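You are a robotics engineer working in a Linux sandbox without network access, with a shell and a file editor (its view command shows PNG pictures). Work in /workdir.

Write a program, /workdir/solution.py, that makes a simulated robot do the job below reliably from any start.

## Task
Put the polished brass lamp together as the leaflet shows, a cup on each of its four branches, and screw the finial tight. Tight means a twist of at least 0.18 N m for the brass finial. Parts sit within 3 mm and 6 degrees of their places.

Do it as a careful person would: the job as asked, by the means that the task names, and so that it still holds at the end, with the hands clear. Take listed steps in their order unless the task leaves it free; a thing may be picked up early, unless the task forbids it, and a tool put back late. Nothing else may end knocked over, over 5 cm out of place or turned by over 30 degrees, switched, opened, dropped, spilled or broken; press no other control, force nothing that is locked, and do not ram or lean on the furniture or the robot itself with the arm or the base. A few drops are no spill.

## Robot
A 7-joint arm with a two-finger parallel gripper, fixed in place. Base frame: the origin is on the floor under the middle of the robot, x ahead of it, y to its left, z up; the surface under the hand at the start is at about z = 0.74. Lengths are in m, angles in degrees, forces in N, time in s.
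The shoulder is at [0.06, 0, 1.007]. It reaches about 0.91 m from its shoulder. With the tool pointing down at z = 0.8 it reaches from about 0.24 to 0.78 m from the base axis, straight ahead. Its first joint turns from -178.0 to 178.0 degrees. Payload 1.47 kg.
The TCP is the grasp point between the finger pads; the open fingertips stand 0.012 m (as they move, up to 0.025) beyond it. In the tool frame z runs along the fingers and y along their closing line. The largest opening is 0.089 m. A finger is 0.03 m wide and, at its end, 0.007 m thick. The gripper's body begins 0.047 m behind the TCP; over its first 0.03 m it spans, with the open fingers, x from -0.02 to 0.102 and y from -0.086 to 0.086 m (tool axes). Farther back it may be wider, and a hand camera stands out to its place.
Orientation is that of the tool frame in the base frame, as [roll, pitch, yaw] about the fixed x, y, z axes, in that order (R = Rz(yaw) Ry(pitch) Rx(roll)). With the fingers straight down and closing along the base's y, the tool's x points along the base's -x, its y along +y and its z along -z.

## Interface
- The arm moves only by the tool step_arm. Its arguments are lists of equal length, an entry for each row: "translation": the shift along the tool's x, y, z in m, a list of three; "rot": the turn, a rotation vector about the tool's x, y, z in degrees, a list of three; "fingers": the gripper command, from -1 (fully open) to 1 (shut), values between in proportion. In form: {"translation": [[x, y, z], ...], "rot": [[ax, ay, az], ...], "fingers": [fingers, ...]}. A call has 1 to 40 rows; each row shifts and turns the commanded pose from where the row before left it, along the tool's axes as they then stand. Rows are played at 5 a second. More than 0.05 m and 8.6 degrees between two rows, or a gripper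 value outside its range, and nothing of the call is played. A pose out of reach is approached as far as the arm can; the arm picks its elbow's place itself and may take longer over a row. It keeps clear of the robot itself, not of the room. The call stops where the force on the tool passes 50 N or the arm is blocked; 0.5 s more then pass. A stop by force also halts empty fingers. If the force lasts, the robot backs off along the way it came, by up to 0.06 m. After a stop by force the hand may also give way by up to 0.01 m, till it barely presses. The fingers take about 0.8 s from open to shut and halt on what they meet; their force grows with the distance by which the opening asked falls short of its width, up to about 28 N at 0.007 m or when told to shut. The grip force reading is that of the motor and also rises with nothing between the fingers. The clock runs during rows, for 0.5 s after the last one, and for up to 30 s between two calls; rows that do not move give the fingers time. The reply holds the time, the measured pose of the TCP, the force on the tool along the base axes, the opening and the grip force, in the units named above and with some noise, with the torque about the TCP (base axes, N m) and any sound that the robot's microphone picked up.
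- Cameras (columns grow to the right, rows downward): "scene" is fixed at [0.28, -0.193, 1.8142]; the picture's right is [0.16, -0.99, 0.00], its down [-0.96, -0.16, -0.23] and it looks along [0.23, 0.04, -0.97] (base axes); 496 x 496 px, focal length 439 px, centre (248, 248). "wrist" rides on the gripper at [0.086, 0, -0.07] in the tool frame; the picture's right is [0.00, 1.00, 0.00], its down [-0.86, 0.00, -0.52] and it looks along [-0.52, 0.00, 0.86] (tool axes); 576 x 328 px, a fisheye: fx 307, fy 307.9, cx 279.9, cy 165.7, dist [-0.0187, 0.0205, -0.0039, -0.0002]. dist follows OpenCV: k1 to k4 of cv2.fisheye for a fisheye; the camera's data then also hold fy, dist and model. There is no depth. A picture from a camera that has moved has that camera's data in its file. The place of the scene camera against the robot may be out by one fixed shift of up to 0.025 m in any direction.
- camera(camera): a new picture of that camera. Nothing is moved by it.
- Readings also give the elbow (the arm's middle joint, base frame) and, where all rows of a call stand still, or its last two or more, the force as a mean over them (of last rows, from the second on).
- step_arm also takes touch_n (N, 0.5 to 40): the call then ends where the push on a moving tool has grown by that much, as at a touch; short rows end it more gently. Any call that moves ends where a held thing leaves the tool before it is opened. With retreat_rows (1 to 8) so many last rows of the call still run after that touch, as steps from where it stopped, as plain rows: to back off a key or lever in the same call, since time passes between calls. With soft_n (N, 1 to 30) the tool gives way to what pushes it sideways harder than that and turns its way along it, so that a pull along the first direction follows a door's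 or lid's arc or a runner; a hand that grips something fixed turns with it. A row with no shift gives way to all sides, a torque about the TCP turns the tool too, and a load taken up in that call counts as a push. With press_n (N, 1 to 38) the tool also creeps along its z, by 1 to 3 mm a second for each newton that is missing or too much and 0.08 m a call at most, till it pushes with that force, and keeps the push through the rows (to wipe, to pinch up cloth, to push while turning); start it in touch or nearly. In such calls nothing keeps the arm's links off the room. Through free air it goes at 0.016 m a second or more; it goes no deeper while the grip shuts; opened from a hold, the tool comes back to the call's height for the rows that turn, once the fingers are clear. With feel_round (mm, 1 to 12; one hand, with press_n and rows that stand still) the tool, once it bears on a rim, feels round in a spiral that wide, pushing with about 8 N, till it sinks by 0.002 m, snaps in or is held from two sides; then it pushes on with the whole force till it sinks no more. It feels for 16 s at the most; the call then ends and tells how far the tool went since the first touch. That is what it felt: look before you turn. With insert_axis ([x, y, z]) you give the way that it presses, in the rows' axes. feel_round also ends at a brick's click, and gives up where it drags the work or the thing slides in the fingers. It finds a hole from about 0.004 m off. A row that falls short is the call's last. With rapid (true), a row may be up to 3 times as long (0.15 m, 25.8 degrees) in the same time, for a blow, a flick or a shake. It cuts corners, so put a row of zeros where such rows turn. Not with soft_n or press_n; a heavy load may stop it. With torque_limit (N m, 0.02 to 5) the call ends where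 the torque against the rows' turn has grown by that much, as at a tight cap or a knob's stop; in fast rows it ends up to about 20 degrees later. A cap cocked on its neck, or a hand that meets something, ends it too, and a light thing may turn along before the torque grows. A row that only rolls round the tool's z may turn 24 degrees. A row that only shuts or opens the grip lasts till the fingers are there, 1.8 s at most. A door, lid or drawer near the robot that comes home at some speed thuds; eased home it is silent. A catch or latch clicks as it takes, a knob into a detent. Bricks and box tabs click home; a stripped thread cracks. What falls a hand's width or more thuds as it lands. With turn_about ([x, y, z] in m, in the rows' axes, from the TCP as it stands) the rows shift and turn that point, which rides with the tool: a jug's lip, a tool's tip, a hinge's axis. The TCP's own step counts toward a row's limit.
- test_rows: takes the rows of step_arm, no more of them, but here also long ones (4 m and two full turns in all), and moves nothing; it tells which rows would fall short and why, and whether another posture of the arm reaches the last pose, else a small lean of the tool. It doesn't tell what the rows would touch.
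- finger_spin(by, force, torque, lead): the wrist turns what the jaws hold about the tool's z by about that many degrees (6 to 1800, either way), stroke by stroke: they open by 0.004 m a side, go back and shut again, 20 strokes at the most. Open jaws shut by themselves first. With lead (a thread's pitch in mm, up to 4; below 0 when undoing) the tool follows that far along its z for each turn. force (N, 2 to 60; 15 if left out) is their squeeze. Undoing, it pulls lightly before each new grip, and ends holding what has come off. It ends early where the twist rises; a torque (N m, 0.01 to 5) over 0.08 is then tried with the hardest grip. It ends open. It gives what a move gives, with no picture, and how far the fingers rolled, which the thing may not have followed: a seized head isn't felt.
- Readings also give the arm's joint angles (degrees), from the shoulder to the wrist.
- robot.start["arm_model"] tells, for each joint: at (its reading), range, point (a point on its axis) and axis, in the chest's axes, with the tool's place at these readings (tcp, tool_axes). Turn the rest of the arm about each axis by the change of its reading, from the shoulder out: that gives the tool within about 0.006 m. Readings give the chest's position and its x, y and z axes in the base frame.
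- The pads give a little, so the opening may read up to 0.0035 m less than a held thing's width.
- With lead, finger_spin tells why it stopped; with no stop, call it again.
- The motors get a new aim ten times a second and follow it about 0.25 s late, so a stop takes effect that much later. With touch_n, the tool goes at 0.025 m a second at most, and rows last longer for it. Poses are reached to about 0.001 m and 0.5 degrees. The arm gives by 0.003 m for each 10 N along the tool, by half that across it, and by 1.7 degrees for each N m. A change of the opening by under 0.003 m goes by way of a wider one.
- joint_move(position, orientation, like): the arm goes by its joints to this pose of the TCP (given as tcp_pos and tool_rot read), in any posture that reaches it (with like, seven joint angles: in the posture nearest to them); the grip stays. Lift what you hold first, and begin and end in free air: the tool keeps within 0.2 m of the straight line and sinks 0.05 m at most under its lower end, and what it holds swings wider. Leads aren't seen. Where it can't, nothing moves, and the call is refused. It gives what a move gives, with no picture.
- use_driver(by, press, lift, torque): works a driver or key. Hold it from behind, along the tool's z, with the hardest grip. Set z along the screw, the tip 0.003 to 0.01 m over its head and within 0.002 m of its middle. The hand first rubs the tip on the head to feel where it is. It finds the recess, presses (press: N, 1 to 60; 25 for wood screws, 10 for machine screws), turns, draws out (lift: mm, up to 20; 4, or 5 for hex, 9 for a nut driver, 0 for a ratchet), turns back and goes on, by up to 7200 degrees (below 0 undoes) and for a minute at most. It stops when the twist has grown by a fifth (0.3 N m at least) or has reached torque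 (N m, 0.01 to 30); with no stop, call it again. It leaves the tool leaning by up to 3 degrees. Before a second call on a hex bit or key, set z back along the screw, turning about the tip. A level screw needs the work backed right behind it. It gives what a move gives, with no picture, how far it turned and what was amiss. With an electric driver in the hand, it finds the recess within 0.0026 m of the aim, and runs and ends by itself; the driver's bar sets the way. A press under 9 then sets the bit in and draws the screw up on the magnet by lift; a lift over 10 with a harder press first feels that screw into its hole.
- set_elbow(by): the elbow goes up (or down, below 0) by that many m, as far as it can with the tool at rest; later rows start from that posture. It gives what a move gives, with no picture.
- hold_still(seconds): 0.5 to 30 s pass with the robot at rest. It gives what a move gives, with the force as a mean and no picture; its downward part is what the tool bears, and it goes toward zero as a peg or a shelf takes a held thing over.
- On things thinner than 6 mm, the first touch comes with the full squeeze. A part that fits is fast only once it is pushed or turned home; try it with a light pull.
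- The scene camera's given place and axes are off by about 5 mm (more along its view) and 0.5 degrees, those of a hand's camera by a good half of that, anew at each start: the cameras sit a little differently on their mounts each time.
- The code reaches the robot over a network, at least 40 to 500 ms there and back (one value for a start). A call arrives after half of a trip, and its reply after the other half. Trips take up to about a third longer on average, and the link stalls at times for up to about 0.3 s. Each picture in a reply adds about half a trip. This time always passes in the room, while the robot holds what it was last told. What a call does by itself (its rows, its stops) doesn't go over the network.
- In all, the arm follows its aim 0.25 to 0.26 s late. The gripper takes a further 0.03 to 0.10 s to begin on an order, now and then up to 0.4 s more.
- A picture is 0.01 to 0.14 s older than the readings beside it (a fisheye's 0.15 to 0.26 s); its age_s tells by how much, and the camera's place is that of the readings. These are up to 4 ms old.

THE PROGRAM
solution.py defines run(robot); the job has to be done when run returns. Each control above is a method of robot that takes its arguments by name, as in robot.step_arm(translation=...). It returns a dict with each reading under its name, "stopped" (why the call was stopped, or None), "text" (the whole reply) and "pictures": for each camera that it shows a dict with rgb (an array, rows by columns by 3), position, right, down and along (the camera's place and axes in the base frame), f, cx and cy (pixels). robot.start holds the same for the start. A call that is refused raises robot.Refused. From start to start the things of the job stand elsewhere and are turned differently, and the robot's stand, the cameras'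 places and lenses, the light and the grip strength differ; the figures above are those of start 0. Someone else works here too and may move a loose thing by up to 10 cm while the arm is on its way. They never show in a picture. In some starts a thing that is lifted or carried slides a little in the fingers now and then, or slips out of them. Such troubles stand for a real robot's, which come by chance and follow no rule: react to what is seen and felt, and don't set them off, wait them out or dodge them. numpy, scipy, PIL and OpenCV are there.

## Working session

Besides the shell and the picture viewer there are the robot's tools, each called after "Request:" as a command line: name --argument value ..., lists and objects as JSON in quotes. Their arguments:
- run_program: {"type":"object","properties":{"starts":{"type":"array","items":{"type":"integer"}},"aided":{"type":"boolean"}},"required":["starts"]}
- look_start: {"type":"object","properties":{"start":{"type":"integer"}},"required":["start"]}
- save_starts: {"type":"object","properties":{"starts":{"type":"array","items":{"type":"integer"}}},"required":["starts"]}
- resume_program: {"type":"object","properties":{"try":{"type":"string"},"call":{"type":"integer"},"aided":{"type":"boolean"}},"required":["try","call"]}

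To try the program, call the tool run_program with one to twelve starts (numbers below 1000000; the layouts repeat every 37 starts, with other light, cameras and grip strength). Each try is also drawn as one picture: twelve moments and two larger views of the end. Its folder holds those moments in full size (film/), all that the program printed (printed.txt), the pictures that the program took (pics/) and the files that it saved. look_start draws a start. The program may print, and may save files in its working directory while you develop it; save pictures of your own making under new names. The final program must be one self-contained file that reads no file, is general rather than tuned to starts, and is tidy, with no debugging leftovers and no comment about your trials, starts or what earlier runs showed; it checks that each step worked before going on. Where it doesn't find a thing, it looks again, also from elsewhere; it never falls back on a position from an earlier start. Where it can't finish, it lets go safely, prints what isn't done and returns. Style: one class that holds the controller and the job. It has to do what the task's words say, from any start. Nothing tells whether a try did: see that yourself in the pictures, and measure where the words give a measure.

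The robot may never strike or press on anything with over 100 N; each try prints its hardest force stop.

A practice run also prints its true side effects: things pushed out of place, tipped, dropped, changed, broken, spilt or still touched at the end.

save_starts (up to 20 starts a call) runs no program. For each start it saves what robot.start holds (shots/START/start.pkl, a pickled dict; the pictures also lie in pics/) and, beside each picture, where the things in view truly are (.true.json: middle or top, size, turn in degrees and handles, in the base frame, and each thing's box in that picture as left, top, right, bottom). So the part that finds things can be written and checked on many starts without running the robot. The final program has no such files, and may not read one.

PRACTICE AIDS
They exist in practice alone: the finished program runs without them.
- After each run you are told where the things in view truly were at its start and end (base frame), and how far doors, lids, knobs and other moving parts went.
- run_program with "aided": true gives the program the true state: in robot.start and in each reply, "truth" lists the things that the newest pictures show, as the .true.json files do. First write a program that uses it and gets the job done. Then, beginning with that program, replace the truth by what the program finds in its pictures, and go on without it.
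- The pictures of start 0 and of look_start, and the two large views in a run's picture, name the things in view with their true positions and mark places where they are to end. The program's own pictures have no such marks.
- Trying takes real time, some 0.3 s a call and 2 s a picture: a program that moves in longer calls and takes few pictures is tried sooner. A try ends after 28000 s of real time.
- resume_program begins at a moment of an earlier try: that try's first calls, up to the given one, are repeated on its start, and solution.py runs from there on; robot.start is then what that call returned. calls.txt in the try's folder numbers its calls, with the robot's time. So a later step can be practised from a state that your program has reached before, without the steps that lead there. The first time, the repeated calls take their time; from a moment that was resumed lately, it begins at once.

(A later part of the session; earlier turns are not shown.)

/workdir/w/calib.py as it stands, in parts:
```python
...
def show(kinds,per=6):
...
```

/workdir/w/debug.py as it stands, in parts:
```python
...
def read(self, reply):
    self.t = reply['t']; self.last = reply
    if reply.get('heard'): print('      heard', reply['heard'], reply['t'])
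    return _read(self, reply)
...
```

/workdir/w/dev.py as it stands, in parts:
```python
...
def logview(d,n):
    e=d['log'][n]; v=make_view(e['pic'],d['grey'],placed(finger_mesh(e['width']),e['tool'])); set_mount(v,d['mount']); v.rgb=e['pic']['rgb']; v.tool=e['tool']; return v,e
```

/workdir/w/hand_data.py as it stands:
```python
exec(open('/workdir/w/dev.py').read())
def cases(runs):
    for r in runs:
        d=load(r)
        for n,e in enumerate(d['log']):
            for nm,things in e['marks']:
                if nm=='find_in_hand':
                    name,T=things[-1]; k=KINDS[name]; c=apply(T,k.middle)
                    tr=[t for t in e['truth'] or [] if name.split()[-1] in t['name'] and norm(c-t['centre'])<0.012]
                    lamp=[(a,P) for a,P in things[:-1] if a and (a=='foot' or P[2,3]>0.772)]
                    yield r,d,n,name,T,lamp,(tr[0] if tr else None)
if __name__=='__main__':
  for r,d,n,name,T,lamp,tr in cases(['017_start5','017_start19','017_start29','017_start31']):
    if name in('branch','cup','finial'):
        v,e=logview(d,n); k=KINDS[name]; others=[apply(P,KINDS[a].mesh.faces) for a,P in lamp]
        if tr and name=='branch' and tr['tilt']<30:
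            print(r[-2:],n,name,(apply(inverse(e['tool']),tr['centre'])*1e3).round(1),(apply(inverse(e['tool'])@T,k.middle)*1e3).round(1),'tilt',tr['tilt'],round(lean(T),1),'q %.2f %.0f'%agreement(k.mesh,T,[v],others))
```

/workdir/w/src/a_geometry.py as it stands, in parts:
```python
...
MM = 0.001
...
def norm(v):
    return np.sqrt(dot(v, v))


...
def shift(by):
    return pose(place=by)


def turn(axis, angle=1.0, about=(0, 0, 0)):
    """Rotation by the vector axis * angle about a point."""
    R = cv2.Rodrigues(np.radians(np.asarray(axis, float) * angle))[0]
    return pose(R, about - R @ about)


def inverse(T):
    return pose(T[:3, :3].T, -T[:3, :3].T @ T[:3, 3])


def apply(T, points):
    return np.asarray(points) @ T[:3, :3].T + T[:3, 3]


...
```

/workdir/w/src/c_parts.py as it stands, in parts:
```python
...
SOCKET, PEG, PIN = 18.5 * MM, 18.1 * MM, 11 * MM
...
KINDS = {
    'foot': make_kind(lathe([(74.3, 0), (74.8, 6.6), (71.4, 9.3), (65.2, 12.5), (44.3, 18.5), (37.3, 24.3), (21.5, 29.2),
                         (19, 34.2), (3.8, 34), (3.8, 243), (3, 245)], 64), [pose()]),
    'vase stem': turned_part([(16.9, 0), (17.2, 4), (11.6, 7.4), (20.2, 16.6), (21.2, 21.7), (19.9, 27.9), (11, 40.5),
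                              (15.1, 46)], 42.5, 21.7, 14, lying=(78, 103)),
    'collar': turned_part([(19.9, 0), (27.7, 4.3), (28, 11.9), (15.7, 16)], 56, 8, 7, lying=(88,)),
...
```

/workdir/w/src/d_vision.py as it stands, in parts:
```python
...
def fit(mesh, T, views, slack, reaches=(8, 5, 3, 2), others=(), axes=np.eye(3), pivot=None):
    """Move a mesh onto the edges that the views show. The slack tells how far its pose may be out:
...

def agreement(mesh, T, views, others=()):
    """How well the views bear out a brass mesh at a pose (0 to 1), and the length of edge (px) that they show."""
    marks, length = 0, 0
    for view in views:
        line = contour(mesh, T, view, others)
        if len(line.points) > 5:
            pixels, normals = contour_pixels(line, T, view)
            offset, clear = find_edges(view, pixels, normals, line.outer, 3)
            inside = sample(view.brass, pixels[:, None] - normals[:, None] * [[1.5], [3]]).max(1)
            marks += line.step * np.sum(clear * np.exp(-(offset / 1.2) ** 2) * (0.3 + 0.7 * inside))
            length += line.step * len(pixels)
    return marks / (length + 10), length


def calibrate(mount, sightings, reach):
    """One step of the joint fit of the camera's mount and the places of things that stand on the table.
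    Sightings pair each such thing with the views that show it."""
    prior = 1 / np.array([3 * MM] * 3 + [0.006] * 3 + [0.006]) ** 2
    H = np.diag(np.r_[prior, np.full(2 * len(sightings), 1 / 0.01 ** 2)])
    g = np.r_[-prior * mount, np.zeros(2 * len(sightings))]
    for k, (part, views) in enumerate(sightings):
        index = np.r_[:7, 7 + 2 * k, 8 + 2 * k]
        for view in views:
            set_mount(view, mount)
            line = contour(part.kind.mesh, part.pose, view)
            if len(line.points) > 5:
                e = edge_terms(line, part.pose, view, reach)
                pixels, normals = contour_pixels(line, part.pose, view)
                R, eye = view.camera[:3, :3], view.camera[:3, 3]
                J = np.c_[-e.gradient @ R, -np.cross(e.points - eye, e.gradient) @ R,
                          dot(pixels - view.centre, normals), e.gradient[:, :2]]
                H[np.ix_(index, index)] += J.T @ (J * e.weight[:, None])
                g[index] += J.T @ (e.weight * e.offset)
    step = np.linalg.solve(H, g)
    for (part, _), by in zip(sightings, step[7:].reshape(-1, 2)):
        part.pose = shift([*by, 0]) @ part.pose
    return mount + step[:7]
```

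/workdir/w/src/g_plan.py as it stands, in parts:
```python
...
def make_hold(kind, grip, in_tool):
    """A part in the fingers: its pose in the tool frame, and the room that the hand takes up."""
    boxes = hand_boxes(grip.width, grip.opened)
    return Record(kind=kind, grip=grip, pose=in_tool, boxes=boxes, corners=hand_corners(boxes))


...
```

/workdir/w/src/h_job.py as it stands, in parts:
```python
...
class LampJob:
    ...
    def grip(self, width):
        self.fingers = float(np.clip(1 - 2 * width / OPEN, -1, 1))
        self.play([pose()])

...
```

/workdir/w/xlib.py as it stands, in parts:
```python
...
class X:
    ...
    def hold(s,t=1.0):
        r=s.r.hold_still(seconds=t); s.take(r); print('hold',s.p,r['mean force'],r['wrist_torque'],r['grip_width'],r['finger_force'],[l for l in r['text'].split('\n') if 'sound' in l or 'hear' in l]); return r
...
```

```bash
cd /workdir; python - <<'E'
def sub(f,a,b):
    s=open(f).read(); assert s.count(a)==1,(f,a,s.count(a)); open(f,'w').write(s.replace(a,b))
v='w/src/d_vision.py'
sub(v,'''def agreement(mesh, T, views, others=()):
    """How well the views bear out a brass mesh at a pose (0 to 1), and the length of edge (px) that they show."""
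''','''def agreement(mesh, T, views, others=(), sides=1.0):
    """How well the views bear out a brass mesh at a pose (0 to 1), and the length of edge (px) that they show.
    Edges that run up the picture count by the weight given for sides."""
''')
sub(v,'''            marks += line.step * np.sum(clear * np.exp(-(offset / 1.2) ** 2) * (0.3 + 0.7 * inside))
            length += line.step * len(pixels)
''','''            weight = line.step * np.interp(abs(normals[:, 1]), (0.1, 0.5), (sides, 1))
            marks += weight @ (clear * np.exp(-(offset / 1.2) ** 2) * (0.3 + 0.7 * inside))
            length += weight.sum()
''')
sub(v,'''def calibrate(mount''','''def refit_held(hold, tool, view, others):
    """Pose of a part in the fingers, and how well a view bears it out. It is taken to
    have slid or turned between the pads only where that fits clearly better."""
    mesh, T, contact = hold.kind.mesh, tool @ hold.pose, hold.grip.contact

    def refit(guess, slack, reaches):
        guess = fit(mesh, guess, [view], slack, reaches, others, tool[:3, :3], contact)
        return guess, agreement(mesh, guess, [view], others, 0.15)[0]

    best = refit(T, (1, 0.5, 1, 1, 1, 1) if hold.kind.round else (0.2, 0.4, 0.2, 0.5, 0.15, 0.5), (4, 3, 2))
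    bar = max(best[1] + 0.1, 0.3)
    for (x, z), angle in itertools.product([(0, 0), (0, 5), (0, -4), (4, 2), (-4, 2), (0, 10)], (0, -10, 10)):
        if best[1] > 0.42:
            break
        guess = shift(tool[:3, :3] @ (x, 0, z) * MM) @ turn(tool[:3, 1], angle, apply(T, contact)) @ T
        found = refit(guess, (2, 0.5, 3, 1.5, 4, 1.5), (9, 5, 3, 2))
        if found[1] > bar:
            best, bar = found, found[1]
    return best


def calibrate(mount''')
E
cat > w/t6.py <<'E'
exec(open('/workdir/w/hand_data.py').read().split("if __name__")[0])
rng=np.random.default_rng(1); good={}
for r,d,n,name,T,lamp,tr in cases(sys.argv[1:]):
    v,e=logview(d,n); k=KINDS[name]; others=[apply(P,KINDS[a].mesh.faces) for a,P in lamp]; tool=e['tool']
    if name=='branch' and e['width']>0.01 or (r,n) in [('017_start29',69)] or n>92 and r[-2:]=='31': continue
    g=k.grips[0]; key=np.array([0,0,-PEG if name=='branch' else 0])
    h=make_hold(k,g,inverse(tool)@T); t0=time.time(); T0,q0=refit_held(h,tool,v,others); line=f'{r[-2:]} {n} {name[:6]} q{q0:.2f} {norm(apply(T0,key)-apply(T,key))*1e3:.1f} {time.time()-t0:.1f}s |'
    for x,z,a in [(0,2,0),(0,6,0),(3,4,0),(0,0,7),(0,5,-8),(-2,7,12)]:
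        P=shift(-tool[:3,:3]@(x,0,z)*MM)@turn(tool[:3,1],-a,apply(T0,g.contact))@T0
        T1,q1=refit_held(make_hold(k,g,inverse(tool)@P),tool,v,others); dd=apply(inverse(tool)@T1,key)-apply(inverse(tool)@T0,key)
        line+=f' {dd[0]*1e3:4.1f},{dd[2]*1e3:4.1f} q{q1*100:.0f}'+('!' if norm(dd)>0.0025 else ' ')
    print(line,flush=True)
E
export OMP_NUM_THREADS=1; (python w/t6.py 017_start5 > /tmp/y1 2>&1 & python w/t6.py 017_start19 017_start29 > /tmp/y2 2>&1; wait); cat /tmp/y1; grep "branch q" /tmp/y2
```

```text
t5 18 vase s q0.61 0.0 0.1s |  0.1,-0.0 q58   0.0,-0.0 q61  -0.1, 0.0 q61   0.0, 0.0 q61   0.1, 0.0 q59   0.0,-0.0 q61 
t5 19 vase s q0.61 0.0 0.1s | -0.0,-0.0 q60  -0.0, 0.0 q61  -0.1, 0.1 q61  -0.0, 0.0 q61  -0.0, 0.0 q61  -0.0,-0.0 q61 
t5 20 vase s q0.61 0.0 0.1s |  0.0,-0.0 q61  -0.0,-0.0 q60  -0.1, 0.1 q60   0.0,-0.0 q60  -0.0, 0.0 q61   0.0,-0.0 q61 
t5 42 collar q0.54 0.1 0.1s |  0.3,-0.3 q54   0.1,-0.1 q55  -0.1, 0.1 q54  -0.4, 0.4 q53   0.1,-0.1 q54   0.1,-0.1 q54 
t5 43 collar q0.57 0.0 0.1s |  0.2,-0.2 q57  -0.0, 0.0 q57  -0.2, 0.2 q57  -0.3, 0.3 q54   0.0,-0.0 q57   0.0,-0.0 q57 
t5 44 collar q0.54 0.0 0.1s |  0.3,-0.9 q46   0.1,-0.3 q53  -0.1,-0.1 q53  -0.3,-0.2 q46  -0.0, 0.1 q55   0.1,-0.4 q53 
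t5 48 large  q0.45 0.2 0.1s | -0.1,-0.2 q48   0.0,-0.0 q45  -0.9, 0.7 q55   0.4, 0.3 q50   0.8, 0.6 q45   0.1, 0.1 q43 
t5 49 large  q0.51 0.1 0.1s | -0.0,-0.4 q47   0.0,-0.0 q51  -0.2, 0.2 q52  -0.1, 0.1 q44   0.0, 0.0 q49   0.3, 0.0 q43 
t5 50 large  q0.52 0.1 0.1s | -0.0,-0.4 q48  -0.0, 0.0 q52  -0.3, 0.3 q54  -0.2, 0.1 q47  -0.0, 0.1 q51   0.2, 0.0 q41 
t5 54 beaded q0.56 0.2 0.1s | -0.0,-0.1 q56   0.0,-0.0 q57  -0.2, 0.2 q56  -0.0,-0.0 q57  -0.0, 0.1 q56  -0.2,-0.1 q55 
t5 55 beaded q0.64 0.0 0.1s | -0.0,-0.1 q63  -0.0, 0.0 q64  -0.1, 0.1 q63  -0.0,-0.0 q64   0.0, 0.0 q63  -0.1,-0.0 q62 
t5 56 beaded q0.67 0.0 0.1s |  0.0,-0.1 q66   0.0,-0.0 q67  -0.1, 0.1 q66  -0.0,-0.0 q67   0.1,-0.0 q66  -0.1,-0.1 q65 
t5 60 branch q0.63 0.0 0.1s |  0.0,-0.1 q63   0.0,-0.0 q63  -0.1, 0.0 q63   0.0,-0.0 q63   0.0,-0.0 q63   0.0,-0.0 q63 
t5 61 branch q0.68 0.0 0.1s |  0.1,-0.1 q68   0.0,-0.0 q68  -0.0, 0.0 q68   0.0,-0.0 q68   0.0,-0.0 q68   0.0,-0.0 q68 
t5 62 branch q0.69 0.0 0.1s |  0.1,-0.1 q69   0.0,-0.0 q69  -0.0, 0.0 q69   0.0,-0.0 q69   0.0,-0.0 q69   0.0,-0.0 q69 
t5 66 branch q0.60 0.0 0.1s |  0.4,-1.7 q49  -1.7,-9.9 q43!  0.4, 0.9 q58  -0.1, 0.0 q60  -1.0,-5.4 q45! -2.1,-11.0 q45!
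t5 67 branch q0.42 0.1 3.6s |  2.1, 3.6 q41!  0.2,-0.2 q41   0.4,-0.3 q40  -4.1,-3.6 q32! -0.3,-0.0 q42   0.2,-0.6 q37 
t5 68 branch q0.44 0.1 0.1s |  0.2, 0.2 q44   0.1, 0.4 q45   0.1, 0.1 q44  -0.6,-0.4 q46  -0.4,-0.4 q45  -0.7,-4.4 q39!
t5 72 branch q0.36 0.1 2.6s |  0.7,-1.3 q39   0.6,-1.1 q39   0.6,-1.1 q39   0.4,-0.6 q38   0.4,-0.9 q38   0.4,-0.8 q35 
t5 73 branch q0.29 0.1 2.7s |  6.0,-2.5 q34! -6.0, 4.3 q34! -6.0, 4.1 q35! -3.8, 3.8 q27!  6.1,-2.5 q37! -4.4, 1.0 q33!
t5 74 branch q0.34 0.0 3.0s |  1.3,-1.0 q31   4.9,-3.8 q31! -1.4, 1.1 q34   0.6,-0.5 q32   0.8,-0.6 q33   2.3,-1.8 q34!
t5 78 branch q0.36 0.1 2.6s | -4.7, 2.1 q44!  4.4,-3.2 q36! -5.5, 3.7 q38! -4.3, 1.5 q44!  5.3,-4.2 q36! -3.6, 0.8 q39!
t5 79 branch q0.47 0.1 0.1s | -0.4, 0.6 q49   0.0,-0.1 q47   0.3,-0.5 q47  -0.1, 0.3 q48  -0.3, 0.4 q50  -0.0, 0.1 q48 
t5 80 branch q0.37 0.0 3.0s |  0.1,-0.1 q34   0.0,-0.0 q37   1.1,-0.8 q37  -3.0, 2.3 q35!  4.2,-3.2 q36!  1.6,-1.3 q36 
t5 84 branch q0.58 0.1 0.1s |  0.3,-1.8 q48   0.6, 1.2 q58   0.8, 1.6 q57  -0.5,-1.8 q52  -0.2,-2.2 q53  -2.1,-10.6 q44!
t5 85 branch q0.48 0.1 0.2s |  1.1, 1.6 q48   0.9, 1.2 q47   0.7, 0.5 q48  -0.7,-1.3 q44   2.1, 2.6 q49! -0.1,-1.3 q45 
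t5 86 branch q0.54 0.1 0.2s |  0.4,-1.8 q43   0.5, 0.9 q53   0.1,-0.0 q54  -0.8,-1.6 q50   0.0,-2.9 q45! -2.0,-7.3 q43!
t5 90 slim s q0.64 0.0 0.1s |  0.2,-0.3 q56  -0.0, 0.0 q63  -2.7, 1.9 q54! -3.5, 1.2 q42!  0.0, 0.0 q64  -2.7, 1.7 q50!
t5 91 slim s q0.64 0.1 0.1s |  0.0,-0.2 q58  -0.1, 0.0 q64  -2.6, 1.8 q55! -3.5, 1.1 q42!  0.0, 0.0 q64  -2.6, 1.5 q52!
t5 92 slim s q0.66 0.1 0.1s | -0.7, 0.4 q61  -0.0, 0.0 q66  -4.0, 2.6 q59! -3.5, 1.0 q44!  0.0, 0.0 q65  -3.8, 2.1 q56!
t5 114 small  q0.48 0.0 0.2s | -0.2,-0.3 q58  -0.0,-0.1 q54  -0.2,-0.1 q59  -1.5, 0.1 q47  -0.0, 0.0 q48   0.0, 0.0 q47 
t5 115 small  q0.59 0.1 0.2s | -0.1,-0.2 q54   0.1,-0.1 q58   0.2,-0.2 q58   0.0,-0.0 q59   0.3,-0.2 q55   0.3,-0.2 q52 
t5 116 small  q0.57 0.1 0.2s | -0.1,-0.2 q56  -0.2, 0.1 q61  -0.6, 0.4 q55  -0.3, 0.2 q61   0.0, 0.0 q56   0.1,-0.0 q50 
t5 120 finial q0.46 0.1 0.1s |  0.3,-0.4 q40  -0.0, 0.2 q45  -0.0, 0.1 q45  -0.0, 0.1 q46  -0.1, 0.3 q45   0.1,-0.2 q45 
t5 121 finial q0.40 0.1 2.6s |  0.3,-0.5 q37  -0.2,-0.3 q40  -0.0, 0.0 q40  -0.2, 0.0 q41  -0.1, 0.1 q40   0.0,-0.1 q40 
t5 122 finial q0.40 0.2 2.7s |  0.5,-0.8 q37   0.3,-0.5 q40   0.1,-0.2 q40   0.1,-0.1 q40  -0.0, 0.0 q40   0.2,-0.3 q40 
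t5 126 cup q0.65 0.1 0.2s |  1.2,-0.9 q46  -0.3, 0.2 q65  -0.0,-0.0 q65   0.0, 0.0 q65  -0.2, 0.2 q64   0.2,-0.1 q64 
t5 127 cup q0.64 0.0 0.2s |  0.0,-0.1 q60  -0.1, 0.1 q64   0.1,-0.1 q63  -2.0, 1.3 q58   1.0,-0.7 q45   0.1,-0.1 q63 
t5 128 cup q0.63 0.1 0.1s | -0.8, 0.4 q63  -0.4, 0.2 q63  -0.1, 0.1 q63  -0.0, 0.0 q63  -0.3, 0.2 q63   0.1,-0.0 q63 
t5 132 cup q0.60 0.3 0.2s |  0.1,-0.1 q60   0.1,-0.1 q60   0.2,-0.1 q60   0.2,-0.1 q60   0.1,-0.0 q60   0.2,-0.1 q60 
t5 133 cup q0.64 0.1 0.2s |  1.5,-2.8 q43! -0.1, 0.1 q64  -1.9,-0.5 q47  -0.0, 0.0 q64  -0.1, 0.1 q64   0.2,-0.2 q64 
t5 134 cup q0.65 0.2 0.2s | -0.5, 0.2 q62  -0.2, 0.2 q65  -0.0, 0.0 q65   0.0,-0.0 q65  -0.2, 0.1 q65   0.2,-0.1 q65 
t5 138 cup q0.64 0.1 0.2s |  0.1,-0.1 q63   0.0,-0.0 q64   0.2,-0.1 q63   0.3,-0.2 q63   0.1,-0.0 q63   0.3,-0.2 q63 
t5 139 cup q0.68 0.0 0.1s | -0.4, 0.1 q65  -0.1, 0.0 q67   0.2,-0.1 q67   0.6,-0.4 q67   0.1,-0.0 q67   0.6,-0.4 q67 
t5 140 cup q0.66 0.2 0.1s | -0.7, 0.4 q66  -0.3, 0.2 q67  -0.1, 0.1 q67   0.1,-0.0 q66  -0.2, 0.1 q67  -0.0, 0.0 q66 
t5 144 cup q0.63 0.5 0.1s |  0.6,-0.5 q57   0.1,-0.1 q62   0.2,-0.2 q63   0.1,-0.1 q62   0.2,-0.1 q63   0.3,-0.2 q63 
t5 145 cup q0.64 0.2 0.1s | -0.7, 0.3 q63  -0.3, 0.2 q64  -0.1, 0.0 q65  -0.9, 0.5 q62  -0.0, 0.0 q64   0.3,-0.2 q64 
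t5 146 cup q0.65 0.2 0.2s | -0.3,-0.2 q56  -0.2, 0.2 q66  -0.0, 0.0 q65  -1.5, 0.8 q50  -0.1, 0.1 q66   0.1,-0.1 q65 
19 60 branch q0.64 0.0 0.1s |  0.0,-0.1 q64   0.0,-0.0 q64  -0.1, 0.0 q65  -0.6, 0.4 q47   0.1,-0.1 q62   0.0,-0.0 q64 
19 61 branch q0.58 0.0 0.1s |  0.0,-0.1 q57  -0.0, 0.0 q58  -0.1, 0.1 q58  -0.0, 0.0 q58  -0.0, 0.0 q58   0.0,-0.0 q58 
19 62 branch q0.59 0.0 0.1s |  0.1,-0.1 q58  -0.0, 0.0 q59  -0.1, 0.0 q59  -0.0, 0.0 q59  -0.0, 0.0 q59   0.0,-0.0 q59 
19 66 branch q0.57 0.0 0.1s |  0.3,-1.7 q44  -1.7,-12.0 q49!  0.2,-0.1 q58  -0.1, 0.0 q56  -1.2,-5.4 q52! -1.7,-12.5 q50!
19 67 branch q0.47 0.0 0.1s |  0.3,-1.9 q37  -0.0,-0.5 q47   0.2, 1.1 q47  -0.2,-2.8 q46!  1.6, 6.5 q44! -0.2,-3.0 q46!
19 68 branch q0.48 0.0 0.2s |  0.1, 0.4 q50   0.1, 0.5 q49   0.4, 1.2 q44   0.0, 0.3 q48   0.3, 0.9 q49  -0.3,-0.9 q48 
19 72 branch q0.44 0.0 0.1s |  0.1, 0.0 q44   0.3, 0.0 q44  -1.5,-0.2 q43  -2.6,-0.4 q43!  0.7,-0.4 q37   0.1,-1.0 q35 
19 73 branch q0.50 0.0 0.2s | -1.1,-1.8 q48  -1.9,-2.2 q47! -1.6,-0.1 q48  -0.2, 0.9 q43  -1.0,-1.8 q46  -1.1,-2.0 q47 
19 74 branch q0.53 0.1 0.2s | -0.1, 0.0 q52  -2.0,-2.2 q47! -2.3, 0.7 q47  -0.2, 1.1 q46  -0.4,-0.2 q50  -0.6,-1.1 q50 
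19 75 branch q0.42 0.1 0.2s |  0.3,-1.9 q37  -0.3,-0.4 q42  -0.2,-0.4 q42   2.1, 3.6 q36! -0.4, 0.0 q42  -0.6,-3.0 q37!
19 76 branch q0.47 0.1 0.2s |  0.7,-0.0 q49   0.7,-0.0 q49   0.9,-0.1 q48   0.9, 0.1 q48   0.8,-0.1 q48  -4.7,-11.2 q40!
19 77 branch q0.43 0.2 0.2s |  0.3,-1.9 q36  -0.1,-0.2 q43   0.0,-0.4 q42  -0.9,-0.8 q42  -0.3,-0.2 q43  -0.7,-3.3 q39!
29 55 branch q0.63 0.0 0.1s |  0.0,-0.1 q63   0.0,-0.0 q63  -0.0, 0.0 q63   0.0,-0.0 q63   0.1,-0.1 q59   0.0,-0.0 q63 
29 56 branch q0.61 0.0 0.1s |  0.1,-0.1 q61   0.0,-0.0 q61  -0.0, 0.0 q61   0.0,-0.0 q61   0.5,-0.3 q45   0.0,-0.0 q61 
29 57 branch q0.60 0.0 0.1s |  0.1,-0.1 q59   0.0,-0.0 q60  -0.0, 0.0 q60   0.0,-0.0 q60   0.4,-0.3 q44   0.0,-0.0 q60 
29 61 branch q0.54 0.1 0.2s |  0.3,-1.7 q42  -0.7,-4.4 q44! -0.1,-0.3 q53  -0.1, 0.0 q54  -1.0,-3.8 q48! -2.0,-12.5 q47!
29 62 branch q0.41 0.2 3.8s |  0.3,-0.4 q46   0.3,-0.4 q47   0.3, 0.0 q45  -0.0,-3.1 q43!  1.5, 4.7 q42!  0.3,-0.8 q45 
29 63 branch q0.49 0.1 0.2s |  0.1, 0.4 q50  -0.0,-1.6 q42   0.3, 0.8 q49  -0.1,-0.1 q49  -0.4,-2.3 q44  -0.4,-1.9 q46 
29 67 branch q0.35 0.1 2.8s |  1.3,-2.2 q37!  1.0,-1.8 q35   1.3,-2.1 q36   0.6,-0.7 q34   0.4,-0.7 q36   0.5,-0.7 q31 
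29 68 branch q0.29 0.0 2.8s |  0.2,-2.0 q20   0.0,-6.0 q16! -1.3, 2.7 q31! -4.4, 3.0 q18!  9.6,-6.1 q34! -5.9,-2.2 q17!
```

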